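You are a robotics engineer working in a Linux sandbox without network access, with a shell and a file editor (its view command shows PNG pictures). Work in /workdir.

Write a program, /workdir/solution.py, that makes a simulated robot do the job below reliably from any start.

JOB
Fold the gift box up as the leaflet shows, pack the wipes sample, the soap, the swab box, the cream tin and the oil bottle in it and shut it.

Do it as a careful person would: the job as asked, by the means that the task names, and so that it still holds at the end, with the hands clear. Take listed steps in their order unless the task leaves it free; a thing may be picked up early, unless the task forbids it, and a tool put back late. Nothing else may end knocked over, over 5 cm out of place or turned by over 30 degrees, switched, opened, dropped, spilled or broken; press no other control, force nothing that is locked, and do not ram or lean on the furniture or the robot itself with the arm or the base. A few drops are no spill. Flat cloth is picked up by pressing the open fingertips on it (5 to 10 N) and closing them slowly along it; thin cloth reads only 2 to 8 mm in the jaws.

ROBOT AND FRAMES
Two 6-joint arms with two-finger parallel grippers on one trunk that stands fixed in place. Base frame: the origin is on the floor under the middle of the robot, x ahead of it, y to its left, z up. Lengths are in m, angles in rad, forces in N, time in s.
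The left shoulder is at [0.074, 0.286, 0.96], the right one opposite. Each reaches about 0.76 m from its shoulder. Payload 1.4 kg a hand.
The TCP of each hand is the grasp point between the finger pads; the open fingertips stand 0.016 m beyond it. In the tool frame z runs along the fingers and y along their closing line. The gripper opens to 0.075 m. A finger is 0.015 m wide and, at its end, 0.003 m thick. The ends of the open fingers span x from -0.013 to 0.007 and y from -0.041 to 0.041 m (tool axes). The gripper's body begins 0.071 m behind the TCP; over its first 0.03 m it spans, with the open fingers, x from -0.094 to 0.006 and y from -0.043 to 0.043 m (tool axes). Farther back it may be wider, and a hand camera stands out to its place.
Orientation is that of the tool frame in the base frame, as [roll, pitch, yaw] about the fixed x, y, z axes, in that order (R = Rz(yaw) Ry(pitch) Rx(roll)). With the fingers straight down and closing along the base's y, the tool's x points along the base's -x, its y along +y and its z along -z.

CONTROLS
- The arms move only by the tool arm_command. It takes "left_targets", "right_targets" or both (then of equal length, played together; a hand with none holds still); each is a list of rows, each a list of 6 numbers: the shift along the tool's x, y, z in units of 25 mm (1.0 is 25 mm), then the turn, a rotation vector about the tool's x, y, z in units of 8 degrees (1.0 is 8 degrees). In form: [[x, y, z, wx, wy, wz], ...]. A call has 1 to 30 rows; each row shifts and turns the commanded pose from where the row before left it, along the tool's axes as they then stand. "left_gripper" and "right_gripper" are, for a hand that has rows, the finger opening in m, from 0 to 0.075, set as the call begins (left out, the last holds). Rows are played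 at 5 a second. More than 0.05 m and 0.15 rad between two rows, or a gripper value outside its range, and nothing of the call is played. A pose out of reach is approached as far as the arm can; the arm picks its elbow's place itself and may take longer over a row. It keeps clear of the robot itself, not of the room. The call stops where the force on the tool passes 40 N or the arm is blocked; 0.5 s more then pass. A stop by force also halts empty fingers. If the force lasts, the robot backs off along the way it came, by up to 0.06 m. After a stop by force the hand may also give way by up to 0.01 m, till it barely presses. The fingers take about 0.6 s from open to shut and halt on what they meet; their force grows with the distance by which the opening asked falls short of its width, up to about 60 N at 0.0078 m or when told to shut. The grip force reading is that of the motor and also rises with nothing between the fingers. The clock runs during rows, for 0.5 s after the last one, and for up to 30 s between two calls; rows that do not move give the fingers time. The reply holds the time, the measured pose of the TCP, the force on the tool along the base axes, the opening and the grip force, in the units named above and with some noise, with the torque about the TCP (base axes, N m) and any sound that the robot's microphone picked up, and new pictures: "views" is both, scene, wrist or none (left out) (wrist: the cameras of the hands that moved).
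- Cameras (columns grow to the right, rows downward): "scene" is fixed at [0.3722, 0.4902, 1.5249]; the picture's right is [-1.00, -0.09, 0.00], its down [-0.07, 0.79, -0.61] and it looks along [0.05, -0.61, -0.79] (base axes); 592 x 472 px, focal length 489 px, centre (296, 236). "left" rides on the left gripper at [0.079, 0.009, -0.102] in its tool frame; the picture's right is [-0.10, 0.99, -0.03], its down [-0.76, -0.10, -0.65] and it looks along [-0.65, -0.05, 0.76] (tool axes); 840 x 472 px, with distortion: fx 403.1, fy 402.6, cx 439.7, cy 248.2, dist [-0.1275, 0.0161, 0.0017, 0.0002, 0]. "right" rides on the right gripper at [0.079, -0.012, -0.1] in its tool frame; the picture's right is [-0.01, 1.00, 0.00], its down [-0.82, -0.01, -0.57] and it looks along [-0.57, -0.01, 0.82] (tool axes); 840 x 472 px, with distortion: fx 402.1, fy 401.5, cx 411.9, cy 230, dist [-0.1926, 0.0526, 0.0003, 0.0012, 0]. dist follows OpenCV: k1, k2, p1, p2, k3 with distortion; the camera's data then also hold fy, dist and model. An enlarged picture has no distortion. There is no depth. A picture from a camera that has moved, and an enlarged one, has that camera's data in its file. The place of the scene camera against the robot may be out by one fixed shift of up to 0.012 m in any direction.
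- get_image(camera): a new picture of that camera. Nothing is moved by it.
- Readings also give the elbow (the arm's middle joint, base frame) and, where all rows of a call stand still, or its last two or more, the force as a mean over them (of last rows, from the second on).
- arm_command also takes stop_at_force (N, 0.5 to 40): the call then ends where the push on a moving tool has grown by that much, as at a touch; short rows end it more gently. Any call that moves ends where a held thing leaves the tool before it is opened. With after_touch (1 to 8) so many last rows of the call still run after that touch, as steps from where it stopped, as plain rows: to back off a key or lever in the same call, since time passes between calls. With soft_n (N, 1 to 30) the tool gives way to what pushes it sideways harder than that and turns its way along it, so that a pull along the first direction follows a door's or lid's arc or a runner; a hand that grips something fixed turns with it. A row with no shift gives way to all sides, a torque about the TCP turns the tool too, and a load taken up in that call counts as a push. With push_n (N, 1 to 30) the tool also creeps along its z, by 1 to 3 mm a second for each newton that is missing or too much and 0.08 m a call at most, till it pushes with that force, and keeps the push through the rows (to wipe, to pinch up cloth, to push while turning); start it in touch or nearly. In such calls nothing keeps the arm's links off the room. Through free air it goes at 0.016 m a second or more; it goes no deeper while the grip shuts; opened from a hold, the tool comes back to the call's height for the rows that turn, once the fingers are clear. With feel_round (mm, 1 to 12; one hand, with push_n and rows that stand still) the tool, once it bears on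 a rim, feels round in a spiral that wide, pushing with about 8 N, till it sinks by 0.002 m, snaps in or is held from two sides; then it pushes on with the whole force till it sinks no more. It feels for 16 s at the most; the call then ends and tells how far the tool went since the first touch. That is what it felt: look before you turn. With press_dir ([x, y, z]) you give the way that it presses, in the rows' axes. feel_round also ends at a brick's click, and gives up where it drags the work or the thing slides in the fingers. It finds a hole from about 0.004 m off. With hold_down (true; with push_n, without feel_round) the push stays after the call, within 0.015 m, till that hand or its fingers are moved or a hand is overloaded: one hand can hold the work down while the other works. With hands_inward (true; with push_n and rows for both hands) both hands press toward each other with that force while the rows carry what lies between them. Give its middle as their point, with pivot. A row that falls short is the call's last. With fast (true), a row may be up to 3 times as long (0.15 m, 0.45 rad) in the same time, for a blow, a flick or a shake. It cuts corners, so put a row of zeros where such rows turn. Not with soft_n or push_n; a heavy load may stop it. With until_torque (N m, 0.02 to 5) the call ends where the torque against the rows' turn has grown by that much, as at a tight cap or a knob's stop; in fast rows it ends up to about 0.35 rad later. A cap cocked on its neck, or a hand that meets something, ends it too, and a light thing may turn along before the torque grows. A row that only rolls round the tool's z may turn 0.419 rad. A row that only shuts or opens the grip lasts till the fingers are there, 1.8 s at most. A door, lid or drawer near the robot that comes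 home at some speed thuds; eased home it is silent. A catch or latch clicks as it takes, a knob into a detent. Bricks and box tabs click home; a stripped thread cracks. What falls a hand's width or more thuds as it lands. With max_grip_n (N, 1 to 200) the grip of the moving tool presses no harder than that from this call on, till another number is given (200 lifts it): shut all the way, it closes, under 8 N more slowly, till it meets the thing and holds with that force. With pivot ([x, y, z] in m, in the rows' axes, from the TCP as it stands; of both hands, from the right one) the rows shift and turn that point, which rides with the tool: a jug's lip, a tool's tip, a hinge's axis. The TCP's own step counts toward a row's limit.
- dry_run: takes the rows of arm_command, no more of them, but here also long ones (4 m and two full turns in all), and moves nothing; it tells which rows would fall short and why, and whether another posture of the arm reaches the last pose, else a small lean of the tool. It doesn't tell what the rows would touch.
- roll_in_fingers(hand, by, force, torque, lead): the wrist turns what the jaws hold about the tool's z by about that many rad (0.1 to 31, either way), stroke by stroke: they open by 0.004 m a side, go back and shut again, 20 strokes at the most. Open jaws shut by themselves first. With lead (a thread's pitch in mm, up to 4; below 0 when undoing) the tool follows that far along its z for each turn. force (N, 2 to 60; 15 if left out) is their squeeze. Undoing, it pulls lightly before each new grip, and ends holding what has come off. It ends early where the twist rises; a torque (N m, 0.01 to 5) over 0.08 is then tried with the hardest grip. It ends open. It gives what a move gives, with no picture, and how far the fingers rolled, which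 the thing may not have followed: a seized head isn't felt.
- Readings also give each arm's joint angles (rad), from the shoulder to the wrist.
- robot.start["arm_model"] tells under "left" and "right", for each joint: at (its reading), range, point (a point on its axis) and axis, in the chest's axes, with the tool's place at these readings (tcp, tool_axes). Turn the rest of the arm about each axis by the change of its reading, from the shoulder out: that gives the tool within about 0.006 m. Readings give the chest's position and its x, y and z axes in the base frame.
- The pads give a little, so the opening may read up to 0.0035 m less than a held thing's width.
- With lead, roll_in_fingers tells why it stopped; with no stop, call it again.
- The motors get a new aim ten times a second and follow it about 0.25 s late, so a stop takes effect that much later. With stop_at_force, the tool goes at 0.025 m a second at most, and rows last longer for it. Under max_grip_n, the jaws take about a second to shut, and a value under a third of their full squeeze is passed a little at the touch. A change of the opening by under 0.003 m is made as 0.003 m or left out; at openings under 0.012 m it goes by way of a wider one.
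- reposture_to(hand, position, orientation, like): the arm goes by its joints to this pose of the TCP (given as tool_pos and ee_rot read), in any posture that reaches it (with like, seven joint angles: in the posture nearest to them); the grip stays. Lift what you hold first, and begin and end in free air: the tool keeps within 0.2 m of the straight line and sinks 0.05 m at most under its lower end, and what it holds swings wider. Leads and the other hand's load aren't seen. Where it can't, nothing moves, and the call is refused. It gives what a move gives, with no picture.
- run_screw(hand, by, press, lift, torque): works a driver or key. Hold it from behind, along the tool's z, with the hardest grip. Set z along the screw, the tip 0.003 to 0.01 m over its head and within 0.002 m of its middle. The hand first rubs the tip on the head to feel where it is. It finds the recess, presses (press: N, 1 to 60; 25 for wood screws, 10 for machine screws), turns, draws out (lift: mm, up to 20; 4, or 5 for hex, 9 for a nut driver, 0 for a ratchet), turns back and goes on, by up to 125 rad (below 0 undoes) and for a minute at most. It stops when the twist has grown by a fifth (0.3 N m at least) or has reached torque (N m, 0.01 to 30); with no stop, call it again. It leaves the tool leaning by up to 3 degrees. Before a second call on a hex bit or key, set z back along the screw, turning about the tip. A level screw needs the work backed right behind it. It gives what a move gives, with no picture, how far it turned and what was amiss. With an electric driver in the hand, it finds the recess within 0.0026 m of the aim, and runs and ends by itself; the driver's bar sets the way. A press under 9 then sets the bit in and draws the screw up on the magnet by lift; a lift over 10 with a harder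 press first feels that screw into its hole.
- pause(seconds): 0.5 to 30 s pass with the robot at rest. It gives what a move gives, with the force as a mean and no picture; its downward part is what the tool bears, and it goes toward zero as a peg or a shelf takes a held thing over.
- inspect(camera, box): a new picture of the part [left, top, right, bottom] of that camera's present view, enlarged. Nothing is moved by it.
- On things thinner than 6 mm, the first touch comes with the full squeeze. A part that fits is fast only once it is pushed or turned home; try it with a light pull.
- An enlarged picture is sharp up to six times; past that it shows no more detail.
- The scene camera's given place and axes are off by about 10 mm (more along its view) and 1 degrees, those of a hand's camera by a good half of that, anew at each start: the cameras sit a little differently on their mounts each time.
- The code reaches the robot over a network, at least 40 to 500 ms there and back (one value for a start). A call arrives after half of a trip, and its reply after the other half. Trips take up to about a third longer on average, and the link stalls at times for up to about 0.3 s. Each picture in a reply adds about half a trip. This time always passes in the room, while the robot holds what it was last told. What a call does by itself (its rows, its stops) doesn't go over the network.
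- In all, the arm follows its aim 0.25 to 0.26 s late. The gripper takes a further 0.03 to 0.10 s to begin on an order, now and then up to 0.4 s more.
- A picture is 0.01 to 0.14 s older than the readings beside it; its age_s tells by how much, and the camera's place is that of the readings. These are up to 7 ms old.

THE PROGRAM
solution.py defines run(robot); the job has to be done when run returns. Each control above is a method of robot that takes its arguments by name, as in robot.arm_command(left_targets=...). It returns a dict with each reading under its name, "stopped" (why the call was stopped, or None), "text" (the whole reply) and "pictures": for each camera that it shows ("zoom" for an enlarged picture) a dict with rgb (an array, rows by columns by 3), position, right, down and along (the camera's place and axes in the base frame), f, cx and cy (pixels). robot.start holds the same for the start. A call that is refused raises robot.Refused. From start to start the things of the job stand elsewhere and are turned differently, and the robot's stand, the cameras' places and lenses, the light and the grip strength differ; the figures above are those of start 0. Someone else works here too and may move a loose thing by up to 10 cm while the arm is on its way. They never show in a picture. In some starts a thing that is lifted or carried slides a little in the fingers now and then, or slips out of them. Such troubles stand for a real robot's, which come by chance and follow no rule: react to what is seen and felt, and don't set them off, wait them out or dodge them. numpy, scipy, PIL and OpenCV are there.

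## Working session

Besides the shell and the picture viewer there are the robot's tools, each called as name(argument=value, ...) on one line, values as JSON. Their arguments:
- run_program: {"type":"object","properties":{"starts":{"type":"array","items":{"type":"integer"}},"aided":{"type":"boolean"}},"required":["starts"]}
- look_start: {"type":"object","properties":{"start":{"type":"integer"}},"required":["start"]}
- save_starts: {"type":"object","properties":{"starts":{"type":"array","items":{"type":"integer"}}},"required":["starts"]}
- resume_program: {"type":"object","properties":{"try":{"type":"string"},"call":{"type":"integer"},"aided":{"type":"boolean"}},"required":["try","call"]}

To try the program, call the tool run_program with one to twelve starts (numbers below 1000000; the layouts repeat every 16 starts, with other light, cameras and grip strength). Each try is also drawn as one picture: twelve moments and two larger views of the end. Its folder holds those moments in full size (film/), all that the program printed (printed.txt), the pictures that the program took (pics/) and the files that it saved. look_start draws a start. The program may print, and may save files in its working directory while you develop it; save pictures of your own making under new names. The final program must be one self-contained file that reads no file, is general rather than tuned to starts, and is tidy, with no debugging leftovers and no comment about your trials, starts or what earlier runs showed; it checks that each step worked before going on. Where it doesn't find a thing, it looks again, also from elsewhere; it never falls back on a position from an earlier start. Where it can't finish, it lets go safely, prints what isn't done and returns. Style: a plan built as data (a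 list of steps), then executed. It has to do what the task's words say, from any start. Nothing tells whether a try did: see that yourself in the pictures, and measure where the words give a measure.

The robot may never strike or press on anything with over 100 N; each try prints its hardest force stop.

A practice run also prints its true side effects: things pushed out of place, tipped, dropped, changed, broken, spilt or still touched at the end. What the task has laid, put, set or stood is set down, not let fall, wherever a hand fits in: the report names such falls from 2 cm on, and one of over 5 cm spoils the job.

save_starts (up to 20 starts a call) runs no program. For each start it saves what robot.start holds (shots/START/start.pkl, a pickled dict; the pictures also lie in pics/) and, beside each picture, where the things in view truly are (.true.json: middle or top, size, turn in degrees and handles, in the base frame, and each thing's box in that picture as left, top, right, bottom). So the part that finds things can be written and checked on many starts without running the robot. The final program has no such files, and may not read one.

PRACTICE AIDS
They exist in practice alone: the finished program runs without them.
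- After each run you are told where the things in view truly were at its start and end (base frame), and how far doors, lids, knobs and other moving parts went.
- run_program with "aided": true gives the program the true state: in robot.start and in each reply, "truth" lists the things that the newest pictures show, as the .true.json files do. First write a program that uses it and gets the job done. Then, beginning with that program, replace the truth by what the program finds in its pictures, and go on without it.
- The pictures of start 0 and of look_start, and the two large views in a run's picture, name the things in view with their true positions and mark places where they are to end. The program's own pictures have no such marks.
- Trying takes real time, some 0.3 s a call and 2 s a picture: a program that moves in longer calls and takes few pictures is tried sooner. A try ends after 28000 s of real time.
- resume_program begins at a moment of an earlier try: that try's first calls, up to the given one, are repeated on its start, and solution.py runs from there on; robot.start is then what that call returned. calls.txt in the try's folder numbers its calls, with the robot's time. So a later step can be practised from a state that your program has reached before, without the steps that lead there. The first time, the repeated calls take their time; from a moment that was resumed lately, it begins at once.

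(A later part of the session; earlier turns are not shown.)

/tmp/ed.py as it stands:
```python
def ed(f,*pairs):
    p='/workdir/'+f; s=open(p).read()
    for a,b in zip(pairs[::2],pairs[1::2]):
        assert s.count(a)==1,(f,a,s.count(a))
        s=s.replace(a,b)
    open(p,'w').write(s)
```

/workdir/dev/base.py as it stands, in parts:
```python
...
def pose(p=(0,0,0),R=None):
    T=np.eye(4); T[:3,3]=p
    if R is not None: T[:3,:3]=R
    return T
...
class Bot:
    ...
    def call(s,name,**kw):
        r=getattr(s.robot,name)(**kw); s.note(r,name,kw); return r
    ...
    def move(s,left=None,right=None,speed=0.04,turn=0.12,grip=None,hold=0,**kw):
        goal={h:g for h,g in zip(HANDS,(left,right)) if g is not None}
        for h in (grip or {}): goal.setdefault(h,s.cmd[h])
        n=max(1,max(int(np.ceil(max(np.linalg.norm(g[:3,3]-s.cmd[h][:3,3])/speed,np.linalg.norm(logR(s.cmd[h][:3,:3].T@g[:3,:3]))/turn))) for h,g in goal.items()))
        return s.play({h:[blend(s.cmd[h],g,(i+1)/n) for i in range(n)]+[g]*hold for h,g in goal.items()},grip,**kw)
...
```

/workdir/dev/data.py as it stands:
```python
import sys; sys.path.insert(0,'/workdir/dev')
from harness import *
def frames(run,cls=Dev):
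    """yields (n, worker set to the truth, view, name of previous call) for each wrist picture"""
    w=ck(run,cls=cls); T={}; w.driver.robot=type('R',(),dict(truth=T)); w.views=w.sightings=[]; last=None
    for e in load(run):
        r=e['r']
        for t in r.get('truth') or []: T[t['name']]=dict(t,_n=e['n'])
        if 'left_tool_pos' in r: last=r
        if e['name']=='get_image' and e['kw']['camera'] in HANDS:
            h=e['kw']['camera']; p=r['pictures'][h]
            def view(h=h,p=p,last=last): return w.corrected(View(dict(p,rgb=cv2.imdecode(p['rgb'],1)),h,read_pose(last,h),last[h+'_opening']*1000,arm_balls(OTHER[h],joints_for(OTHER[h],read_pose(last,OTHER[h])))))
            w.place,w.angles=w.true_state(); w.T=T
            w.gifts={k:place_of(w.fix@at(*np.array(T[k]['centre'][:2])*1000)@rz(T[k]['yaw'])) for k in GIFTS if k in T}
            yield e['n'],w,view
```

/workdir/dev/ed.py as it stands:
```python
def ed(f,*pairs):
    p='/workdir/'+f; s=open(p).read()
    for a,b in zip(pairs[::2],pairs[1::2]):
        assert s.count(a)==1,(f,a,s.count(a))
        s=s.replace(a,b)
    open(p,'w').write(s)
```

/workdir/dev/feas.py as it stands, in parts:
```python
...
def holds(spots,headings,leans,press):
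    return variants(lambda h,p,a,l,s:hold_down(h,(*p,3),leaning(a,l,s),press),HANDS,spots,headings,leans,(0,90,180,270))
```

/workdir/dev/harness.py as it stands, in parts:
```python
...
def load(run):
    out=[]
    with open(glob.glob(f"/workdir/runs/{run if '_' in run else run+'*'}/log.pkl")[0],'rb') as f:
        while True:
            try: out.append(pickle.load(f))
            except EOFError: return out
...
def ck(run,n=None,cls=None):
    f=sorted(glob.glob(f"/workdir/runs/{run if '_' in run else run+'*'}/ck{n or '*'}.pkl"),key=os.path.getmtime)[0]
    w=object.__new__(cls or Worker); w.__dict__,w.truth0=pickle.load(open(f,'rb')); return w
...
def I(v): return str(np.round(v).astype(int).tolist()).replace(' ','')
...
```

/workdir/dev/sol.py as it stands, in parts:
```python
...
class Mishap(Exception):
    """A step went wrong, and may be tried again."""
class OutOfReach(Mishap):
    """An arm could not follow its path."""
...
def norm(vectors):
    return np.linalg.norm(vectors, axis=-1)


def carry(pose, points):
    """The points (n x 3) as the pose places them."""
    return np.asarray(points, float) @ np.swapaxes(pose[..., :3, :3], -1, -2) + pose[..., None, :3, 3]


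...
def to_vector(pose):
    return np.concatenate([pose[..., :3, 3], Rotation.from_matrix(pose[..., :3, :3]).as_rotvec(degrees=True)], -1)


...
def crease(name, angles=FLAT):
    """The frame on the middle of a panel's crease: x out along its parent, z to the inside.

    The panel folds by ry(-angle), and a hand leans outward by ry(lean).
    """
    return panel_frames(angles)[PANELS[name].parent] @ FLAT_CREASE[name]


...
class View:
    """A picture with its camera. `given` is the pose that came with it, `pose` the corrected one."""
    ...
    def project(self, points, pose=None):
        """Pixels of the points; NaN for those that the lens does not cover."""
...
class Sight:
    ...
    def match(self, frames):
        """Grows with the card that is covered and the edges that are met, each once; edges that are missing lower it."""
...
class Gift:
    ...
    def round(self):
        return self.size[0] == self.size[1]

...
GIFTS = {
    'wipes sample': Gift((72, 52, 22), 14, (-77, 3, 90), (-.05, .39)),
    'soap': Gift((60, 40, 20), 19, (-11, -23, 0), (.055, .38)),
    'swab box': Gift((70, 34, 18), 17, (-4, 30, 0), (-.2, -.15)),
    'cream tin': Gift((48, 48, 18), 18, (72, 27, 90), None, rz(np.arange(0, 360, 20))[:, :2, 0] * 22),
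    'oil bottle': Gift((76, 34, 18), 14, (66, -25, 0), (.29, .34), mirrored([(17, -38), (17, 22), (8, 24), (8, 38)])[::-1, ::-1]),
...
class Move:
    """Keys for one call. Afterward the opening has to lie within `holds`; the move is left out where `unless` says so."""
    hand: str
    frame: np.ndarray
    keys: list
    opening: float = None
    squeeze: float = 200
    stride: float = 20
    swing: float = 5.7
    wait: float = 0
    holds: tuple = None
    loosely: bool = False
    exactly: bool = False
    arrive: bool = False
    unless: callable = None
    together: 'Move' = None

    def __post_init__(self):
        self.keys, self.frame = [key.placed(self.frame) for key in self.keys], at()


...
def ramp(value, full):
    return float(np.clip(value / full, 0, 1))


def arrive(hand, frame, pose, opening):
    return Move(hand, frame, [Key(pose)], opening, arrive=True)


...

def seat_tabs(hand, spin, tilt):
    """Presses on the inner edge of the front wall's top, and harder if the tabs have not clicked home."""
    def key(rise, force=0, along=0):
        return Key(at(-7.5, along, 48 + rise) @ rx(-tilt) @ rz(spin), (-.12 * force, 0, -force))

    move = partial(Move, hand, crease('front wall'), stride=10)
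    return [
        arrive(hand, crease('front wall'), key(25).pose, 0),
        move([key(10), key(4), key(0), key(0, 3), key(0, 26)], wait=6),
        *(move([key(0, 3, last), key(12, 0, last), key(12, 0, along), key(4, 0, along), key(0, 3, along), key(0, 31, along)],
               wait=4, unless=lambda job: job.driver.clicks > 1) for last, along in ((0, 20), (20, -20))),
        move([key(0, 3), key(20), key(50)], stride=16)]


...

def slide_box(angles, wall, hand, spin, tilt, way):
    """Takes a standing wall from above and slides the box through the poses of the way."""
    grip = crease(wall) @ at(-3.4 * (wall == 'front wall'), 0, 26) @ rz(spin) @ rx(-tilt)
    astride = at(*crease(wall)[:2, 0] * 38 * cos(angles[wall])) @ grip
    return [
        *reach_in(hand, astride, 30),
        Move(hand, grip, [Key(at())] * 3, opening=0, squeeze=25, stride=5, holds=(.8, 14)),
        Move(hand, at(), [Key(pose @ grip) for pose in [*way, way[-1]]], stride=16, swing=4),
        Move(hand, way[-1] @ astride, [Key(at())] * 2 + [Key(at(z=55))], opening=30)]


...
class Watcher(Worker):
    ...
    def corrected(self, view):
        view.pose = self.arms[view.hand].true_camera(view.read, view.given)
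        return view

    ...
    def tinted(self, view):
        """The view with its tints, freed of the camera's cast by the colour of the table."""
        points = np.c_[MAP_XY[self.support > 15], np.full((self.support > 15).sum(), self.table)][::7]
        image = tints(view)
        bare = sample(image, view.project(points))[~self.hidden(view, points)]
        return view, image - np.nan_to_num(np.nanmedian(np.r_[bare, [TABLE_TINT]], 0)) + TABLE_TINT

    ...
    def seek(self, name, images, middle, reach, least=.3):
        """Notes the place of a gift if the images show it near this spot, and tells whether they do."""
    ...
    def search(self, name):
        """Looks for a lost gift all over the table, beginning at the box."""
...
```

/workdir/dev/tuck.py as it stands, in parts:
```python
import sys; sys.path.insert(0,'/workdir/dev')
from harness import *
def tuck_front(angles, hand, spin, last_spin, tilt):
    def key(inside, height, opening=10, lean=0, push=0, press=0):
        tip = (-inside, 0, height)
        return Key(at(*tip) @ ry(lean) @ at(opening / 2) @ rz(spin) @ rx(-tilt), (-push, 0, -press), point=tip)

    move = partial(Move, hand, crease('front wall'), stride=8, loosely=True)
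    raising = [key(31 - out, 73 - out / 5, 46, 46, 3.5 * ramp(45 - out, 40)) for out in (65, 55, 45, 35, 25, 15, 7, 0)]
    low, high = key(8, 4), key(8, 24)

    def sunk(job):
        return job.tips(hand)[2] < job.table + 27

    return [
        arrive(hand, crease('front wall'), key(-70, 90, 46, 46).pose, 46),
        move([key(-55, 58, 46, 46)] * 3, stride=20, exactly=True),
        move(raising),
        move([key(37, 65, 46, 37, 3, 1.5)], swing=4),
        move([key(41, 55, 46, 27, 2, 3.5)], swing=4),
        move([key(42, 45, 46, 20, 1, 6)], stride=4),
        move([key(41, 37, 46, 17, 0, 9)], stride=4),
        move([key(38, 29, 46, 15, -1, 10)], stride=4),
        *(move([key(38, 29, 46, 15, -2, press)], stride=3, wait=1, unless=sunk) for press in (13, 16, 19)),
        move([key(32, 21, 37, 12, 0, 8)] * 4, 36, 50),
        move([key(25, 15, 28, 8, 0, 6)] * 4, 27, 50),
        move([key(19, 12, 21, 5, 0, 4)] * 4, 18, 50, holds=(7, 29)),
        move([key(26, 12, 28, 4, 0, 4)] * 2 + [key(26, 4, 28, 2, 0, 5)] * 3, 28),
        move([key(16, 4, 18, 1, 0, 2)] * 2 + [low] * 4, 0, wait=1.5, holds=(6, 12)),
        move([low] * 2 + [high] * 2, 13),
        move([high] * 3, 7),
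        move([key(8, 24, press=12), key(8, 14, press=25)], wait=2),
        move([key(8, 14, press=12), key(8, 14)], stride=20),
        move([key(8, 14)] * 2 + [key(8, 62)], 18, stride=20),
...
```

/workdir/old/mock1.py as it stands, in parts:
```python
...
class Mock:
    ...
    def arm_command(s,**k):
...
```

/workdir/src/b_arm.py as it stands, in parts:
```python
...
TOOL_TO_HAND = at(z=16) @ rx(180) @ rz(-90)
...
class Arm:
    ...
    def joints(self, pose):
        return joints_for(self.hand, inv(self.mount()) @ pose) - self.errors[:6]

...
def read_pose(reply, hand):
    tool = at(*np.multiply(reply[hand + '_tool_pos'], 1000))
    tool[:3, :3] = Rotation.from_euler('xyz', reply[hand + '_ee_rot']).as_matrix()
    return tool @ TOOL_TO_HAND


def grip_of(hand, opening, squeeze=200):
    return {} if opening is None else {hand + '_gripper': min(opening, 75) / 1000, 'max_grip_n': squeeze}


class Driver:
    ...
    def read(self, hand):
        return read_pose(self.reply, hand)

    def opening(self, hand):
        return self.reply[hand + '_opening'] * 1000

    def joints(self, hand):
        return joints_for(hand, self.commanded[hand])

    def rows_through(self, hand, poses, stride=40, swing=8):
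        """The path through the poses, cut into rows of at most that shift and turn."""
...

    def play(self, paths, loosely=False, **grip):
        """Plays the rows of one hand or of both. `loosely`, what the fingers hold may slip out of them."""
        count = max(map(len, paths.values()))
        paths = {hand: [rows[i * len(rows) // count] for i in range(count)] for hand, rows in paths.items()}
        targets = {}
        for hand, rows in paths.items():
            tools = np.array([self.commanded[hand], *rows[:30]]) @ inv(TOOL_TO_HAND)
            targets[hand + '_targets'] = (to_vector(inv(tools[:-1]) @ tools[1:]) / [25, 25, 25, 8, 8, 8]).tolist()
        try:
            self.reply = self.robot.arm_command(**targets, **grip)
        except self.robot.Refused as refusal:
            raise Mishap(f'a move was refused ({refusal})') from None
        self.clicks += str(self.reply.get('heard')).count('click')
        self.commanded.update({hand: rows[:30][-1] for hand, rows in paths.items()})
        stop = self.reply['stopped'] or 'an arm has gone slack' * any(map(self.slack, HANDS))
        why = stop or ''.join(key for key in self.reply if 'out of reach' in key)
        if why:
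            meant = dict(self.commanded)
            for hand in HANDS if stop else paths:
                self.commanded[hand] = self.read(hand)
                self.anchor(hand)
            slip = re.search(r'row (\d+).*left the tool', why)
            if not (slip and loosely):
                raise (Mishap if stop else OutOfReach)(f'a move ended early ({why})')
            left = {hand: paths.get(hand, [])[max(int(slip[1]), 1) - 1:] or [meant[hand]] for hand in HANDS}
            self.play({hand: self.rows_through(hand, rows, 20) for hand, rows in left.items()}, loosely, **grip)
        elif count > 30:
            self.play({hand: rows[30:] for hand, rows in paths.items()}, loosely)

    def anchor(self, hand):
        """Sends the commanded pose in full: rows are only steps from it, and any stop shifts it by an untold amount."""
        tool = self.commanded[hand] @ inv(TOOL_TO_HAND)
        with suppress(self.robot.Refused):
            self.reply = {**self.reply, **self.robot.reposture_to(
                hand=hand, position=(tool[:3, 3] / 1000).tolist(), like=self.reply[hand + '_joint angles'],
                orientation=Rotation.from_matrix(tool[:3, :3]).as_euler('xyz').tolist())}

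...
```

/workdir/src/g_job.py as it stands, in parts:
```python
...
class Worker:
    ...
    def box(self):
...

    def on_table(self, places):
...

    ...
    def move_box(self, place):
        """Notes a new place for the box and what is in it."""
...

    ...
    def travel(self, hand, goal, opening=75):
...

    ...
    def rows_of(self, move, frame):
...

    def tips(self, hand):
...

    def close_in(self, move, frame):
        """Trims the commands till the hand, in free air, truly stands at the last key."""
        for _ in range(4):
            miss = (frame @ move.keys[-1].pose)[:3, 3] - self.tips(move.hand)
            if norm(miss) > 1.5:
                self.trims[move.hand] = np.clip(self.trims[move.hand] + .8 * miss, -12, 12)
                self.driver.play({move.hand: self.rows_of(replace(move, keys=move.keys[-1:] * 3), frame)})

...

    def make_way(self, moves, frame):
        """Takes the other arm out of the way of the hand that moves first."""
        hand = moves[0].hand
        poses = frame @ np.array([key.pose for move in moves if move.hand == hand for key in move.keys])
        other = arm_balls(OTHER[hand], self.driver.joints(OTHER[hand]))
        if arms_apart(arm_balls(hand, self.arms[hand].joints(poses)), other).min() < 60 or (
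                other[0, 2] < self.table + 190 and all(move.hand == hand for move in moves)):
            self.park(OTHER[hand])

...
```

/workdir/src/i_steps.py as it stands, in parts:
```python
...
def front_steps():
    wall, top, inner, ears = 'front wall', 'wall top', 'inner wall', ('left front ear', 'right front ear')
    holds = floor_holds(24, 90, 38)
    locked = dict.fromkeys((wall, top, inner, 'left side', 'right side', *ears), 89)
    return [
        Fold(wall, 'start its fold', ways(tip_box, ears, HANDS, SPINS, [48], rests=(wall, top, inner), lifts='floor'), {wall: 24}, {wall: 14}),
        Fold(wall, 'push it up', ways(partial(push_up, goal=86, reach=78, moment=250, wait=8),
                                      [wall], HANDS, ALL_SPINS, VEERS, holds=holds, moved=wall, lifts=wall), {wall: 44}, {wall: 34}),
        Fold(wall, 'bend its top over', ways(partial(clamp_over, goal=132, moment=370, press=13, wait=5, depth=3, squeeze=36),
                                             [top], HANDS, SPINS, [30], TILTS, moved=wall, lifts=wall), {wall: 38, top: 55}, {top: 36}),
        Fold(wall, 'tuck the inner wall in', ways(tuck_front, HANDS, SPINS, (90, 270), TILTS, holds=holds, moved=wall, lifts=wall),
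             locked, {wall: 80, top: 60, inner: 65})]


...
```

resume_program(try="075_start19", call=307, aided=true)

```text
start 19: the program ran to its end; ended at 1093 s after 47 calls; force stops 1, the hardest at 74 N; side effects: none; picture: runs/076_start19/film.png
truly, at the start (base frame, m): gift box middle [0.291, 0.141, 0.739], turned -73.0 degrees; wipes sample middle [0.474, -0.17, 0.749], turned 150.0 degrees; gift box inside top [0.293, 0.142, 0.741], turned -73.0 degrees; soap middle [0.458, -0.061, 0.748], turned -16.0 degrees; swab box middle [0.32, -0.143, 0.747], turned 86.0 degrees; cream tin middle [0.258, -0.06, 0.748], turned 62.0 degrees; oil bottle middle [0.362, -0.076, 0.747], turned -20.0 degrees; gift box back wall middle [0.374, 0.166, 0.739], turned to -0.0 degrees (shut 90.0, open 0.0); gift box front wall middle [0.208, 0.116, 0.739], turned to -0.0 degrees (shut 90.0, open 0.0); gift box right side middle [0.333, 0.003, 0.739], turned to -0.0 degrees (shut 90.0, open 0.0); gift box wall top middle [0.183, 0.109, 0.739], turned to -0.0 degrees (shut 90.0, open 0.0); gift box right back ear middle [0.415, 0.028, 0.739], turned to 0.0 degrees (shut 90.0, open 0.0); gift box right front ear middle [0.247, -0.023, 0.739], turned to -0.0 degrees (shut 90.0, open 0.0); gift box inner wall middle [0.159, 0.101, 0.739], turned to -0.0 degrees (shut 90.0, open 0.0); gift box lid middle [0.452, 0.19, 0.739], turned to -0.0 degrees (shut 90.0, open 0.0); gift box left side middle [0.25, 0.279, 0.739], turned to 0.0 degrees (shut 90.0, open 0.0)
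truly, at the end (base frame, m): gift box middle [0.37, 0.145, 0.739], turned 3.0 degrees; wipes sample middle [0.474, -0.17, 0.749], turned 150.0 degrees; gift box inside top [0.37, 0.147, 0.741], turned 3.0 degrees; soap middle [0.461, -0.062, 0.748], turned -20.0 degrees; swab box middle [0.32, -0.143, 0.747], turned 86.0 degrees; cream tin middle [0.382, -0.196, 0.747], turned 113.0 degrees; oil bottle middle [0.362, -0.076, 0.747], turned -20.0 degrees; gift box inner wall middle [0.375, 0.07, 0.798], turned to 25.2 degrees (shut 90.0, open 0.0); gift box wall top middle [0.376, 0.055, 0.778], turned to 54.4 degrees (shut 90.0, open 0.0); gift box front wall middle [0.375, 0.067, 0.757], turned to 52.6 degrees (shut 90.0, open 0.0); gift box left front ear middle [0.276, 0.078, 0.767], turned to 88.6 degrees (shut 90.0, open 0.0); gift box right front ear middle [0.472, 0.089, 0.767], turned to 88.6 degrees (shut 90.0, open 0.0); gift box right back ear middle [0.468, 0.211, 0.766], turned to 90.6 degrees (shut 90.0, open 0.0); gift box lid middle [0.361, 0.313, 0.739], turned to 0.1 degrees (shut 90.0, open 0.0); gift box back wall middle [0.365, 0.231, 0.739], turned to -0.0 degrees (shut 90.0, open 0.0); gift box left side middle [0.245, 0.137, 0.761], turned to 78.8 degrees (shut 90.0, open 0.0)
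truly, parts that move: gift box back wall turns from 90 (shut) to 0 (open) degrees: -0 at the start, -4.6 to 0.6 on the way, -0 at the end; gift box front wall turns from 90 (shut) to 0 (open) degrees: -0 at the start, -0 to 93 on the way, 52.6 at the end; gift box right side turns from 90 (shut) to 0 (open) degrees: -0 at the start, -0.1 to 132.3 on the way, 79 at the end; gift box wall top turns from 90 (shut) to 0 (open) degrees: -0 at the start, -0 to 95.5 on the way, 54.4 at the end; gift box right back ear turns from 90 (shut) to 0 (open) degrees: 0 at the start, 0 to 157.3 on the way, 90.6 at the end; gift box right front ear turns from 90 (shut) to 0 (open) degrees: -0 at the start, -0.8 to 157.3 on the way, 88.6 at the end; gift box inner wall turns from 90 (shut) to 0 (open) degrees: -0 at the start, -0 to 48.5 on the way, 25.2 at the end; gift box lid turns from 90 (shut) to 0 (open) degrees: -0 at the start, -0.1 to 4.1 on the way, 0.1 at the end
```

```bash
cd /workdir; dev/step '076*' 'fw tuck' 32 1
```

```text
076_start19
M slide left [425,172,-5] -> [385,132,5] 13s
 way left [128,0,28] z [0,3,9] y [0,-9,3] q [-5,65,-34,61,-17,-92]
 hover [ 2.7 -0. 0. ]
 313 1 l d[1,3,3] 0deg F[0,0,0] o30.1 g0
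 314 2 l d[-1,1,-4] 0deg F[0,0,0] o2.4 g50 rs=90 rbe=91
 315 3 l d[-2,1,-4] 1deg F[0,-1,0] o2.4 g29 [375,134,739,5,0]
 316 4 l d[-1,0,-3] 0deg F[0,0,1] o30.3 g0 rs=79
 look 322 2 0.81 err [-1,1,0]
 way right [0,-150,75] z [-3,-7,7] y [-10,2,-2] q [23,33,27,-1,36,40]
 hover [-2.2 0.2 -0.2]
 328 2 l d[0,4,-1] 1deg F[-1,-3,-19] o0.0 g39
 329 3 r d[0,-1,1] 0deg F[1,0,0] o45.9 g0
 330 4 r d[0,-1,5] 1deg F[1,4,-1] o46.1 g1 fw=90 lfe=98 rfe=98
 331 5 r d[1,0,7] 1deg F[1,4,-2] o46.1 g0 fw=93 wt=52 lfe=105 rfe=106
 332 6 r d[1,0,8] 1deg F[-1,4,-6] o46.2 g2 wt=61 iw=5 lfe=109 rs=80 rfe=109
 333 7 r d[2,0,10] 1deg F[1,4,-10] o46.4 g2 wt=68 iw=9 lfe=112 rs=83 rfe=112
 334 8 r d[2,0,13] 1deg F[2,3,-12] o46.4 g3 wt=71 iw=13 rs=84
 335 9 r d[2,1,10] 1deg F[2,2,-15] o46.1 g1 fw=92 wt=85 rs=92
 337 10 r d[2,0,9] 1deg F[1,2,-17] o46.2 g1 iw=14
 339 11 r d[1,-2,7] 1deg F[1,2,-21] o46.2 g2 iw=17 lfe=110 rfe=110
 341 12 r d[0,-4,3] 1deg F[0,2,-23] o46.2 g2 wt=82 iw=23 lfe=108 rfe=108
 344 13 r d[1,0,-7] 3deg F[0,0,1] o34.3 g3 fw=88 wt=95 iw=48 ls=90 lfe=90 rfe=90
T trouble: a move ended early (stopped in row 3 (right hand): the force on the tool passed its limit at 74 N (the readings are from after the stop); the commanded pose is now the measured one)
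 look 354 2 0.88 err [-1,1,1] wt=15 iw=-16
S 307-354 fw tuck [381,145,4] fw=52 wt=69 iw=9 lfe=88 rfe=89 FAILED
```

```bash
cd /workdir && python - <<'E'
import sys; sys.path.insert(0,'/workdir/dev')
from ed import ed
s=open('/workdir/dev/tuck.py').read()
i=s.index('        move([key(37, 65'); j=s.index('        move([key(25, 15')
s=s[:i]+'''        move([key(33, 65, 46, 37, 2, 1.5)], swing=4),
        move([key(37, 55, 46, 27, .5, 4)], swing=4),
        move([key(38, 45, 46, 20, -1, 7)], stride=4),
        move([key(38, 37, 46, 17, -1, 11)], stride=4),
        move([key(36, 29, 46, 15, -1, 11)], stride=4),
        *(move([key(36, 29, 46, 15, -2, press)], stride=3, wait=1, unless=sunk) for press in (13, 15, 17)),
        move([key(32, 24, 46, 13, -2, 8)], stride=8),
        move([key(31, 21, 37, 12, 0, 7)] * 4, 36, 50),
'''+s[j:]
s=s.replace('key(31 - out, 73 - out / 5, 46, 46, 3.5 *','key(27 - out, 72 - out / 5, 46, 46, 3 *')
open('/workdir/dev/tuck.py','w').write(s)
E
cp dev/tuck.py solution.py
```

```text
(no output)
```

resume_program(try="075_start19", call=307, aided=true)

```text
start 19: the program ran to its end; ended at 1132 s after 60 calls; force stops 0; side effects: none; picture: runs/077_start19/film.png
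truly, at the start (base frame, m): gift box middle [0.291, 0.141, 0.739], turned -73.0 degrees; wipes sample middle [0.474, -0.17, 0.749], turned 150.0 degrees; gift box inside top [0.293, 0.142, 0.741], turned -73.0 degrees; soap middle [0.458, -0.061, 0.748], turned -16.0 degrees; swab box middle [0.32, -0.143, 0.747], turned 86.0 degrees; cream tin middle [0.258, -0.06, 0.748], turned 62.0 degrees; oil bottle middle [0.362, -0.076, 0.747], turned -20.0 degrees; gift box back wall middle [0.374, 0.166, 0.739], turned to -0.0 degrees (shut 90.0, open 0.0); gift box front wall middle [0.208, 0.116, 0.739], turned to -0.0 degrees (shut 90.0, open 0.0); gift box right side middle [0.333, 0.003, 0.739], turned to -0.0 degrees (shut 90.0, open 0.0); gift box wall top middle [0.183, 0.109, 0.739], turned to -0.0 degrees (shut 90.0, open 0.0); gift box right back ear middle [0.415, 0.028, 0.739], turned to 0.0 degrees (shut 90.0, open 0.0); gift box right front ear middle [0.247, -0.023, 0.739], turned to -0.0 degrees (shut 90.0, open 0.0); gift box inner wall middle [0.159, 0.101, 0.739], turned to -0.0 degrees (shut 90.0, open 0.0); gift box lid middle [0.452, 0.19, 0.739], turned to -0.0 degrees (shut 90.0, open 0.0); gift box left side middle [0.25, 0.279, 0.739], turned to 0.0 degrees (shut 90.0, open 0.0)
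truly, at the end (base frame, m): gift box middle [0.376, 0.133, 0.739], turned 5.0 degrees; wipes sample middle [0.474, -0.17, 0.749], turned 150.0 degrees; gift box inside top [0.376, 0.135, 0.741], turned 5.0 degrees; soap middle [0.461, -0.062, 0.748], turned -20.0 degrees; swab box middle [0.32, -0.143, 0.747], turned 86.0 degrees; cream tin middle [0.382, -0.196, 0.747], turned 113.0 degrees; oil bottle middle [0.362, -0.076, 0.747], turned -20.0 degrees; gift box right back ear middle [0.467, 0.201, 0.762], turned to 91.1 degrees (shut 90.0, open 0.0); gift box right side middle [0.498, 0.143, 0.762], turned to 89.2 degrees (shut 90.0, open 0.0); gift box right front ear middle [0.475, 0.08, 0.762], turned to 89.6 degrees (shut 90.0, open 0.0); gift box left side middle [0.255, 0.123, 0.762], turned to 89.2 degrees (shut 90.0, open 0.0); gift box wall top middle [0.382, 0.072, 0.784], turned to 89.5 degrees (shut 90.0, open 0.0); gift box right lid wing middle [0.495, 0.315, 0.739], turned to 0.7 degrees (shut 90.0, open 0.0); gift box back wall middle [0.369, 0.219, 0.739], turned to 0.0 degrees (shut 90.0, open 0.0); gift box inner wall middle [0.381, 0.076, 0.762], turned to 89.6 degrees (shut 90.0, open 0.0); gift box front wall middle [0.382, 0.069, 0.762], turned to 89.3 degrees (shut 90.0, open 0.0)
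truly, parts that move: gift box back wall turns from 90 (shut) to 0 (open) degrees: -0 at the start, -0 to 0.5 on the way, 0 at the end; gift box front wall turns from 90 (shut) to 0 (open) degrees: -0 at the start, -0 to 92.4 on the way, 89.3 at the end; gift box right side turns from 90 (shut) to 0 (open) degrees: -0 at the start, -0 to 90.1 on the way, 89.2 at the end; gift box wall top turns from 90 (shut) to 0 (open) degrees: -0 at the start, -0 to 97.8 on the way, 89.5 at the end; gift box right back ear turns from 90 (shut) to 0 (open) degrees: 0 at the start, 0 to 94 on the way, 91.1 at the end; gift box right front ear turns from 90 (shut) to 0 (open) degrees: -0 at the start, -0 to 108.3 on the way, 89.6 at the end; gift box inner wall turns from 90 (shut) to 0 (open) degrees: -0 at the start, -0 to 110.2 on the way, 89.6 at the end; gift box lid turns from 90 (shut) to 0 (open) degrees: -0 at the start, -0.1 to -0 on the way, -0 at the end
```

```bash
cd /workdir; dev/step '077*' 'fw tuck' 40 1 ' r d|^[ST]|heard'
```

```text
077_start19
 330 3 r d[0,0,1] 0deg F[0,0,0] o45.9 g0
 331 4 r d[-1,1,5] 1deg F[2,5,-1] o46.1 g0 fw=88 wt=49 lfe=95 rfe=95
 332 5 r d[0,3,6] 1deg F[1,2,-2] o46.1 g0 fw=92 wt=52 lfe=103 rfe=103
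 333 6 r d[1,2,5] 1deg F[2,1,-4] o46.2 g2 wt=65 iw=6 ls=82 lfe=107 rfe=107
 334 7 r d[1,0,-4] 1deg F[0,1,-6] o46.2 g1 fw=91 wt=87 iw=10 ls=91 lfe=108 rfe=108
 335 8 r d[1,0,1] 1deg F[1,2,-13] o46.2 g2 wt=88 iw=12
 336 9 r d[1,2,8] 2deg F[2,3,-16] o46.2 g1 iw=13
 338 10 r d[2,0,7] 1deg F[1,1,-16] o46.2 g2 wt=87 iw=16 lfe=106 rfe=106
 340 11 r d[1,-2,4] 1deg F[1,1,-18] o46.2 g2 wt=85 iw=24 lfe=104 rfe=104
 342 12 r d[-2,-17,-20] 4deg F[0,-1,-19] o46.1 g0 wt=98 iw=54 lfe=91 rfe=92
 343 13 r d[-1,-10,-14] 2deg F[0,0,-6] o46.2 g1
 344 14 r d[-2,-3,-13] 1deg F[1,0,-5] o36.4 g1 fw=90 iw=52 lfe=90 rfe=90
 345 15 r d[-3,-1,-11] 1deg F[1,1,-3] o26.2 g7 iw=59
 346 16 r d[-3,1,-7] 2deg F[1,4,-2] o23.1 g52 fw=89 wt=92 iw=68
 347 17 r d[-3,-1,-1] 1deg F[1,1,-6] o28.2 g2 iw=62 ls=90
 349 18 r d[-3,0,0] 1deg F[0,0,-1] o8.3 g55 fw=90 wt=71 iw=109 ls=88
 350 19 r d[-2,-1,-6] 1deg F[0,0,0] o13.4 g0 wt=70
 351 20 r d[-2,-1,-6] 1deg F[1,2,0] o8.8 g18 iw=110
 heard click, click
 353 21 r d[-5,-7,-6] 2deg F[1,0,-27] o9.2 g19 wt=80 iw=100
 354 22 r d[-2,0,2] 0deg F[0,0,0] o9.2 g19
 355 23 r d[-1,-1,-5] 1deg F[2,2,0] o18.0 g0
 359 25 r d[-4,-1,-6] 1deg F[1,3,-27] o0.0 g42 wt=89 iw=90
 360 28 r d[0,-2,-5] 0deg F[-1,-1,0] o0.0 g42 rs=89
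S 307-367 fw tuck [389,132,5] fw=89 wt=92 iw=87 ls=90 lfe=89 rs=90 rfe=89
```

```bash
cd /workdir && python - <<'E'
import sys; sys.path.insert(0,'/workdir/dev')
from ed import ed
s=open('/workdir/src/f_ops.py').read()
i=s.index('def seat_tabs'); j=s.index('def slide_box')
s=s[:i]+'''def latched(job):
    return job.driver.clicks > 1


def seat_tabs(hand, spin, tilt):
    """Presses on the inner edge of the front wall's top, and again beside that if the tabs have not clicked home."""
    def key(rise, force=0, along=0):
        return Key(at(-6.5, along, 48 + rise) @ rx(-tilt) @ rz(spin), (-.12 * force, 0, -force))

    move = partial(Move, hand, crease('front wall'), stride=10)
    return [
        arrive(hand, crease('front wall'), key(25).pose, 0),
        move([key(10)] * 3, exactly=True),
        move([key(4), key(0), key(0, 3), key(0, 22)], wait=5),
        *(move([key(0, 3, last), key(12, 0, last), key(12, 0, along), key(4, 0, along), key(0, 3, along), key(0, 24, along)],
               wait=4, unless=latched) for last, along in ((0, 20), (20, -20))),
        move([key(0, 3), key(20), key(50)], stride=16)]


def tuck_front(angles, hand, spin, last_spin, tilt):
    """Rolls the front wall up and over the ears, pinches the inner wall to it and strokes the tabs into their slots.

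    The wall must not be pushed past upright: it would turn the ears in, and they would prop the inner wall.
    """
    def key(inside, height, opening=10, lean=0, push=0, press=0):
        tip = (-inside, 0, height)
        return Key(at(*tip) @ ry(lean) @ at(opening / 2) @ rz(spin) @ rx(-tilt), (-push, 0, -press), point=tip)

    def below(height):
        return lambda job: job.tips(hand)[2] < job.table + height

    move = partial(Move, hand, crease('front wall'), stride=8, loosely=True)
    raising = [key(26 - out, 71 - out / 5, 45, 46, 3 * ramp(45 - out, 40)) for out in (65, 55, 45, 35, 25, 15, 7, 0)]
    low, high = key(8, 4), key(8, 24)
    stroke = [move([key(8, 12)] * 2 + [high] * 2, 13, unless=latched),
              move([high] * 3, 7, unless=latched),
              move([key(8, 24, press=12)] + [key(8, 14, press=24)] * 8 + [key(8, 14)], unless=latched)]
    return [
        arrive(hand, crease('front wall'), key(-70, 90, 45, 46).pose, 45),
        move([key(-55, 58, 45, 46)] * 3, stride=20, exactly=True),
        move(raising + [key(31, 64, 45, 37, 1.5, 1.5), key(36, 55, 45, 27, .5, 4)], swing=4),
        move([key(38, 45, 45, 20, -1, 7), key(38, 37, 45, 16, -1, 11)], stride=4, wait=1, check=below(42)),
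        *(move([key(36, 30, 45, 13, -2, press)], stride=3, wait=1.5, unless=below(25), snaps=True) for press in np.arange(12, 22, 1.5)),
        move([key(30, 18, 45, 11, -2, 6)], check=below(25)),
        move([key(28, 15, 37, 10, 0, 6)] * 3, 36, 50),
        move([key(25, 13, 28, 8, 0, 5)] * 3, 27, 50),
        move([key(19, 11, 21, 5, 0, 4)] * 3, 18, 50, holds=(7, 29)),
        move([key(26, 11, 28, 4, 0, 4)] * 2 + [key(26, 4, 28, 2, 0, 5)] * 3, 28),
        move([key(16, 4, 18, 1, 0, 2)] * 2 + [low] * 4, 0, wait=1.5, holds=(6, 12), locates=True),
        *stroke * 3,
        move([key(8, 14)] * 2 + [key(8, 62)], 18, stride=20),
        *seat_tabs(hand, last_spin, tilt * cos(spin))]


'''+s[j:]
open('/workdir/src/f_ops.py','w').write(s)
ed('src/f_ops.py','''    """Keys for one call. Afterward the opening has to lie within `holds`; the move is left out where `unless` says so."""
''','''    """Keys for one call, left out where `unless` says so. Afterward the opening lies within `holds` and `check` is met.

    The move may `arrive` from afar, end `exactly` in free air, hold `loosely`, end early where the card `snaps` over,
    or end in a grip that `locates` the box.
    """
''',"    exactly: bool = False\n","    exactly: bool = False\n    snaps: bool = False\n    locates: bool = False\n",
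"    unless: callable = None\n","    unless: callable = None\n    check: callable = None\n")
s=open('/workdir/src/g_job.py').read()
i=s.index('    def close_in'); j=s.index('    def make_way')
s=s[:i]+'''    def miss(self, move, frame):
        return (frame @ move.keys[-1].pose)[:3, 3] - self.tips(move.hand)

    def close_in(self, move, frame):
        """Trims the commands till the hand truly stands at the last key."""
        for _ in range(4):
            if norm(self.miss(move, frame)) > 1.5:
                self.trims[move.hand] = np.clip(self.trims[move.hand] + .8 * self.miss(move, frame), -12, 12)
                self.driver.play({move.hand: self.rows_of(replace(move, keys=move.keys[-1:] * 3), frame)})

    def do(self, move, frame):
        if move.unless and move.unless(self):
            return
        if move.arrive:
            self.travel(move.hand, self.arms[move.hand].joints(frame @ move.keys[0].pose), move.opening)
        else:
            paths = {part.hand: self.rows_of(part, frame) for part in (move, move.together) if part}
            self.driver.play(paths, move.wait, move.loosely, move.snaps, **grip_of(move.hand, move.opening, move.squeeze))
        if move.holds and not move.holds[0] < self.driver.opening(move.hand) < move.holds[1]:
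            raise Mishap('the fingers do not hold what they should')
        if move.check and not move.check(self):
            raise Mishap('the card does not give way')
        if move.exactly:
            self.close_in(move, frame)
        if move.locates:
            across = (frame @ move.keys[-1].pose)[:3, 0] * [1, 1, 0]
            self.move_box(self.place - across * (self.miss(move, frame) @ across))

'''+s[j:]
open('/workdir/src/g_job.py','w').write(s)
s=open('/workdir/src/b_arm.py').read()
i=s.index('    def play'); j=s.index('    def anchor')
s=s[:i]+'''    def send(self, paths, grip):
        """Plays the rows in one call, and tells why it was stopped, if it was."""
        targets = {}
        for hand, rows in paths.items():
            tools = np.array([self.commanded[hand], *rows]) @ inv(TOOL_TO_HAND)
            targets[hand + '_targets'] = (to_vector(inv(tools[:-1]) @ tools[1:]) / [25, 25, 25, 8, 8, 8]).tolist()
        try:
            self.reply = self.robot.arm_command(**targets, **grip)
        except self.robot.Refused as refusal:
            raise Mishap(f'a move was refused ({refusal})') from None
        self.clicks += str(self.reply.get('heard')).count('click')
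        self.commanded.update({hand: rows[-1] for hand, rows in paths.items()})
        if any('out of reach' in key for key in self.reply):
            self.stay(paths)
            raise OutOfReach('a pose is out of reach')
        return self.reply['stopped'] or 'an arm has gone slack' * any(map(self.slack, HANDS))

    def play(self, paths, wait=0, loosely=False, snaps=False, **grip):
        """Plays the rows of one hand or of both, and waits at the last."""
        count = max(map(len, paths.values()))
        paths = {hand: [rows[i * len(rows) // count] for i in range(count)] + rows[-1:] * round(5 * wait) for hand, rows in paths.items()}
        stop = self.send({hand: rows[:30] for hand, rows in paths.items()}, grip)
        if stop:
            left = {hand: [self.commanded[hand]] for hand in HANDS}
            self.stay(HANDS)
            slip = re.search(r'row (\\d+).*left the tool', stop)
            if not (snaps or slip and loosely):
                raise Mishap(f'a move ended early ({stop})')
            left.update({hand: [self.commanded[hand]] if snaps else rows[max(int(slip[1]), 1) - 1:] for hand, rows in paths.items()})
            self.play({hand: self.rows_through(hand, rows, 20) for hand, rows in left.items()}, loosely=True, **grip)
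        elif count + round(5 * wait) > 30:
            self.play({hand: rows[30:] for hand, rows in paths.items()}, 0, loosely, snaps)

    def stay(self, hands):
        self.commanded.update({hand: self.read(hand) for hand in hands})
        for hand in hands:
            self.anchor(hand)

'''+s[j:]
open('/workdir/src/b_arm.py','w').write(s)
ed('src/i_steps.py',"wait=5, depth=3, squeeze=36","wait=5, depth=1, squeeze=36")
E
dev/build; grep -h "left the tool" -r runs/07[0-5]*/calls.txt | sed 's/[0-9]\+/N/g' | cut -c1-150 | sort | uniq -c | head; grep -h "gift " runs/075*/out.txt | head -60; grep -n "^T" runs/075*/out.txt | grep -v "fingers do not\|limit at" | cut -c1-170
```

```text
  gift swab box [574,-145,-111] true [573,-145,69] 0 [0.738, 0.756]
  gift cream tin [269,-63,0] true [270,-61,62] 4 [0.737, 0.76]
  gift swab box [384,87,-165] true [385,88,14] 0 [0.736, 0.754]
  gift cream tin [325,-126,0] true [329,-123,112] 0 [0.743, 0.761]
  gift swab box [391,-98,-117] true [394,-96,61] 0 [0.743, 0.761]
  gift wipes sample [0] true [573,-19,-68] 0 [0.743, 0.765]
  gift wipes sample [580,-33,-66] true [573,-19,-68] 0 [0.743, 0.765]
  gift wipes sample [578,-34,-66] true [573,-19,-68] 0 [0.743, 0.765]
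  gift wipes sample [414,81,-126] true [412,80,56] 0 [0.743, 0.765]
  gift soap [479,-175,-69] true [479,-172,111] 0 [0.743, 0.763]
  gift swab box [284,-160,-150] true [282,-160,29] 0 [0.743, 0.761]
  gift cream tin [388,-190,0] true [396,-183,104] 0 [0.743, 0.761]
  gift cream tin [395,-186,0] true [396,-183,104] 0 [0.743, 0.761]
  gift oil bottle [589,-128,12] true [581,-126,10] 0 [0.743, 0.761]
  gift cream tin [317,-75,0] true [319,-73,-153] 0 [0.74, 0.758]
  gift oil bottle [465,-67,123] true [464,-68,121] 0 [0.74, 0.758]
  gift wipes sample [608,24,-81] true [605,34,104] 0 [0.74, 0.762]
  gift wipes sample [491,-51,-45] true [494,-56,137] 0 [0.74, 0.762]
  gift soap [429,-247,-51] true [427,-245,-51] 0 [0.74, 0.76]
  gift swab box [566,-35,-45] true [564,-32,135] 0 [0.74, 0.758]
  gift cream tin [345,-121,0] true [345,-118,41] 0 [0.74, 0.758]
  gift oil bottle [507,-231,126] true [505,-229,126] 0 [0.74, 0.758]
  gift oil bottle [352,39,111] true [353,38,111] 0 [0.746, 0.764]
  gift wipes sample [0] true [488,-115,-113] 0 [0.742, 0.764]
  gift wipes sample [486,-125,-111] true [488,-115,-113] 0 [0.742, 0.764]
  gift soap [252,-97,-177] true [255,-94,-177] 0 [0.742, 0.762]
  gift swab box [529,93,-99] true [530,100,82] 0 [0.742, 0.76]
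  gift cream tin [308,-180,0] true [316,-171,130] 0 [0.742, 0.76]
  gift cream tin [312,-175,0] true [316,-171,130] 0 [0.742, 0.76]
  gift oil bottle [553,-9,-36] true [552,-1,-36] 0 [0.742, 0.76]
  gift oil bottle [555,-11,-36] true [552,-1,-36] 0 [0.742, 0.76]
runs/075_start16/out.txt:218:T   trouble: a move ended early (left hand out of reach, approached as far as the arm can)
runs/075_start16/out.txt:324:T lost the step does not work
runs/075_start19/out.txt:217:T   trouble: a move ended early (stopped in row 8 (right hand): the held thing left the tool; the commanded pose is now the measured one)
runs/075_start19/out.txt:258:T   trouble: a move ended early (stopped in row 14 (right hand): the held thing left the tool; the commanded pose is now the measured one)
runs/075_start19/out.txt:324:T   trouble: the box has been moved
runs/075_start19/out.txt:335:T lost the box does not lie on the table as it should
runs/075_start21/out.txt:278:T lost the step does not work
runs/075_start22/out.txt:353:T   trouble: the wipes sample is not where it should be
runs/075_start22/out.txt:366:T   trouble: the wipes sample has been moved
runs/075_start22/out.txt:430:T   trouble: the cream tin has been moved
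runs/075_start24/out.txt:346:T lost the step does not work
runs/075_start28/out.txt:16:T   trouble: a move ended early (stopped in row 4 (left hand): the held thing left the tool; the commanded pose is now the measured one)
runs/075_start28/out.txt:76:T   trouble: a move ended early (stopped in row 4 (left hand): the held thing left the tool; the commanded pose is now the measured one)
runs/075_start28/out.txt:323:T lost the step does not work
runs/075_start29/out.txt:320:T   trouble: the wipes sample is not where it should be
runs/075_start29/out.txt:359:T   trouble: the cream tin has been moved
runs/075_start29/out.txt:384:T   trouble: the oil bottle has been moved
```

```bash
cd /workdir && cat src/eg_gifts.py; cat dev/gifteval.py; grep -n -B3 -A3 "gift wipes sample \[0\]\|gift wipes sample \[580" runs/075_start22/out.txt | cut -c1-140
```

```text
# ---------------------------------------------------------------- the gifts

@dataclass
class Gift:
    """`slot` is its x, y and yaw in the box, `brim` the height of its outline, `tint` its colour or None for white."""
    size: tuple
    brim: float
    slot: tuple
    tint: tuple
    outline: np.ndarray = None

    def __post_init__(self):
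        if self.outline is None:
            self.outline = mirrored([(1, -1), (1, 1)]) * self.size[:2] / 2

    @property
    def points(self):
        return np.array([(x, y, z) for z in (0, self.size[2]) for x, y in self.outline])

    @property
    def round(self):
        return self.size[0] == self.size[1]

    def gap(self, points):
        """How far these points, given in its own frame, are from it."""
        return norm(np.maximum(np.abs(points) - np.multiply(self.size, [.5, .5, 1]), 0))


GIFTS = {
    'wipes sample': Gift((72, 52, 22), 14, (-77, 3, 90), (-.05, .39)),
    'soap': Gift((60, 40, 20), 19, (-11, -23, 0), (.055, .38)),
    'swab box': Gift((70, 34, 18), 17, (-4, 30, 0), (-.2, -.15)),
    'cream tin': Gift((48, 48, 18), 18, (72, 27, 90), None, rz(np.arange(0, 360, 20))[:, :2, 0] * 22),
    'oil bottle': Gift((76, 34, 18), 14, (66, -25, 0), (.29, .34), mirrored([(17, -38), (17, 22), (8, 24), (8, 38)])[::-1, ::-1]),
}
TABLE_TINT = np.float32([.05, .1, 0])


def gift_votes(gift, seen, cell):
    """For the tints on a grid: up to 1 where they look like the gift, down to -1 where they do not."""
    tint, light = np.nan_to_num(seen[..., :2]), np.nan_to_num(seen[..., 2], nan=9)
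    surroundings = cv2.morphologyEx(light, cv2.MORPH_OPEN, np.ones((int(30 / cell) * 2 + 1,) * 2))
    votes = white = np.clip(np.minimum((.11 - norm(tint)) / .04, (light - surroundings - .14) / .08), -1, 1)
    if gift.tint:
        along, across = np.moveaxis(tint @ rz(atan2(*gift.tint[::-1]))[:2, :2], -1, 0)
        votes = np.clip(np.minimum((along / norm(gift.tint) - .5) / .2, 1.1) - (across / .1) ** 2, -1, 1)
        votes = np.where(cv2.dilate(np.uint8(votes > .5), disc(16 / cell)), np.maximum(votes, white), votes)
    votes = cv2.morphologyEx(np.where(light < 9, votes, -1), cv2.MORPH_CLOSE, disc(5 / cell))
    return np.where(light < 9, votes, np.nan)


def spot_gift(gift, images, table, grid, yaws, hidden, taken):
    """The place on the grid where the (view, tints) best show the gift, and how well they do."""
    points, cell = np.dstack([grid, np.full(grid.shape[:2], table + 12)]), grid[1, 0, 0] - grid[0, 0, 0]
    votes, edges, weights = 0, 0, .03
    for view, image in images:
        foot, top = (from_above(view, image, table + z, grid) for z in (4, gift.brim))
        vote = np.min([gift_votes(gift, seen, cell) for seen in ([foot, top] if gift.tint else [top])], 0)
        shown = ~np.isnan(vote)
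        shown[shown] = ~hidden(view, points[shown])
        distance = norm(points - view.pose[:3, 3])
        weight = shown * ((view.pose[2, 3] - table) / distance) ** 3 * np.minimum(view.focal[0] / distance, 1.5)
        votes, edges, weights = votes + np.nan_to_num(vote) * weight, edges + edges_of(top, .045) * weight, weights + weight
    free = ~taken[cells_of(grid)]
    return best_match(np.where(free, votes / weights, -1), free * edges / weights, grid, gift.outline, [0] if gift.round else yaws, 8)


def grid_round(place, reach, cell):
    steps = np.arange(-reach, reach + 1, cell)
    return place[:2] + np.stack(np.meshgrid(steps, steps, indexing='ij'), -1)
import sys; sys.path.insert(0,'/workdir/dev')
from data import *
import multiprocessing as mp
def one(run):
    cv2.setNumThreads(1); out=[]; rng=np.random.default_rng(0)
    for n,w,view in frames(run):
        if w.T['gift box']['tilt'] or w.T['gift box']['centre'][2]<.5: continue
        v=view(); im=None
        for k,p in w.gifts.items():
            pts=w.gift_points(k); c=pts.mean(0); d=norm(v.pose[:3,3]-c)
            if w.T[k]['_n']!=n or d>400 or sample(unmasked(v),v.project(pts),0).mean()<.6 or w.hidden(v,pts).mean()>.3 or (d>230 and rng.random()>.3): continue
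            im=im or [w.tinted(v)]; taken=np.maximum(w.fixed,w.gift_heights(w.gifts.keys()-{k}))>0; own=grown(w.gift_heights([k]),12)>0; res=[]
            for tk in (shrunk(taken,5)&~own,shrunk(taken,5)|own):
                spot=partial(spot_gift,GIFTS[k],im,w.table,hidden=w.hidden,taken=tk|(w.support<-30))
                r,_=spot(grid_round(p,150,CELL),range(0,360,20)); res.append(spot(grid_round(r,66,1.5),range(-180,180,6)))
            e=res[0][0]-p; out.append((k,run,n,d,w.in_box(k),norm(e[:2]),0 if GIFTS[k].round else abs(wrap(2*e[2])/2),res[0][1],res[1][1]))
    return out
with mp.Pool(2) as p: R=sum(p.map(one,sys.argv[1:],1),[])
pickle.dump(R,open('/tmp/ge.pkl','wb')); np.set_printoptions(precision=2)
for k in GIFTS:
    for tag,f in (('near',lambda r:r[3]<=230 and not r[4]),('far',lambda r:r[3]>230 and not r[4]),('box',lambda r:r[4])):
        A=np.array([r[5:] for r in R if r[0]==k and f(r)])
        if len(A): print(k[:4],tag,len(A),'pos',I(np.percentile(A[:,0],[50,90,100])),'yaw',I(np.percentile(A[:,1],[50,90,100])),'true',np.percentile(A[:,2],[0,10,50]),'false',np.percentile(A[:,3],[50,90,100]))
349-  look 553 2 0.69  err [0,0,0] wt=8 iw=-8
350-S 525-553 bw push [370,254,181] bw=45 lid=5
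351-  way left [-36,8,50] z [-7,1,7] y [-7,-1,-7] q [-20,62,-33,31,-36,36]
352:  gift wipes sample [0] true [573,-19,-68] 0 [0.743, 0.765]
353-T   trouble: the wipes sample is not where it should be
354-  look 562 2 0.82  err [0,3,1] wt=8 iw=-8
355-S 553-562 wipes sample pack [370,257,181]  FAILED
--
362-  585 4 l d[0,-3,-4] 1deg F[0,0,1] o29.9 g0
363-  look 589 2 0.83  err [-1,0,0] wt=9 iw=-9
364-  way left [-36,0,47] z [-7,0,7] y [-7,0,-7] q [-23,53,-15,14,-27,37]
365:  gift wipes sample [580,-33,-66] true [573,-19,-68] 0 [0.743, 0.765]
366-T   trouble: the wipes sample has been moved
367-  look 599 2 0.66  err [-3,0,1] wt=9 iw=-9
368-S 562-599 wipes sample pack [309,315,-149]  FAILED
```

```bash
cd /workdir && cat > dev/giftshow.py <<'E'
"""giftshow RUN:name:k ... k-th confirm of that gift -> /tmp/a.png (green truth, red found)"""
import sys; sys.path.insert(0,'/workdir/dev')
from harness import *
def confirms(run):
    """(name, call, worker at that time, view, true place)"""
    L=load(run); lines=open(f'/workdir/runs/{run}/out.txt').read().split('\n'); cks=sorted(int(re.search(r'ck(\d+)',f)[1]) for f in glob.glob(f'/workdir/runs/{run}/ck*.pkl'))
    n=0
    for l in lines:
        m=re.match(r'\s+(?:look )?(\d+) ',l)
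        if m: n=int(m[1])
        m=re.match(r'\s+gift (.*?) \[.*true (\[.*?\])',l)
        if m:
            e=next(e for e in L if e['n']>n and e['name']=='get_image'); n=e['n']; h=e['kw']['camera']
            w=ck(run,max(c for c in cks if c<n),Dev); r=L[n-1-L[0]['n']]['r']; p=e['r']['pictures'][h]
            v=w.corrected(View(dict(p,rgb=cv2.imdecode(p['rgb'],1)),h,read_pose(r,h),r[h+'_opening']*1000))
            yield m[1],n,w,v,np.array(eval(m[2]),float)
if __name__=='__main__':
    ims=[]
    for a in sys.argv[1:]:
        run,name,k=a.split(':'); name,n,w,v,t=[c for c in confirms(run) if c[0].startswith(name)][int(k)]
        im=np.uint8(v.rgb)[...,::-1].copy(); old=w.gifts.get(name,t); ok=w.seek(name,[w.tinted(v)],old,130,-1); print(a,n,I(old),I(w.gifts[name]),I(t),I(v.pose[:3,3]))
        for p,c in ((t,(0,255,0)),(w.gifts[name],(0,0,255))):
            u=v.project(carry(w.on_table(p),GIFTS[name].points)).reshape(2,-1,2)
            if np.isfinite(u).all(): cv2.polylines(im,np.int32(u),True,c,1)
        ims.append(cv2.resize(im,None,fx=.75,fy=.75,interpolation=cv2.INTER_AREA))
    ims+=[ims[0]*0]*(len(ims)%2); cv2.imwrite('/tmp/a.png',np.vstack([np.hstack(ims[i:i+2]) for i in range(0,len(ims),2)]))
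E
python dev/giftshow.py 075_start22:wipes:0 075_start22:wipes:1 075_start29:wipes:0 075_start29:cream:0 075_start29:oil:1 075_start22:cream:1
```

```text
Traceback (most recent call last):
  File "/workdir/dev/giftshow.py", line 21, in <module>
    im=np.uint8(v.rgb)[...,::-1].copy(); old=w.gifts.get(name,t); ok=w.seek(name,[w.tinted(v)],old,130,-1); print(a,n,I(old),I(w.gifts[name]),I(t),I(v.pose[:3,3]))
                                                                                  ~~~~~~~~^^^
  File "/workdir/dev/sol.py", line 1771, in tinted
    bare = sample(image, view.project(points))[~self.hidden(view, points)]
                                                ~~~~~~~~~~~^^^^^^^^^^^^^^
  File "/workdir/dev/sol.py", line 1800, in hidden
    return behind_robot(view, points) | behind_panels(view.pose[:3, 3], points, placed_panels(self.box, self.angles))
           ~~~~~~~~~~~~^^^^^^^^^^^^^^
  File "/workdir/dev/sol.py", line 715, in behind_robot
    return behind_trunk(view.pose[:3, 3], points) | shadowed(view.pose[:3, 3], points, view.other_arm)
                                                    ~~~~~~~~^^^^^^^^^^^^^^^^^^^^^^^^^^^^^^^^^^^^^^^^^^
  File "/workdir/dev/sol.py", line 709, in shadowed
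    along = (balls - camera) @ rays.T
             ~~~~~~^~~~~~~~
TypeError: unsupported operand type(s) for -: 'NoneType' and 'float'
```

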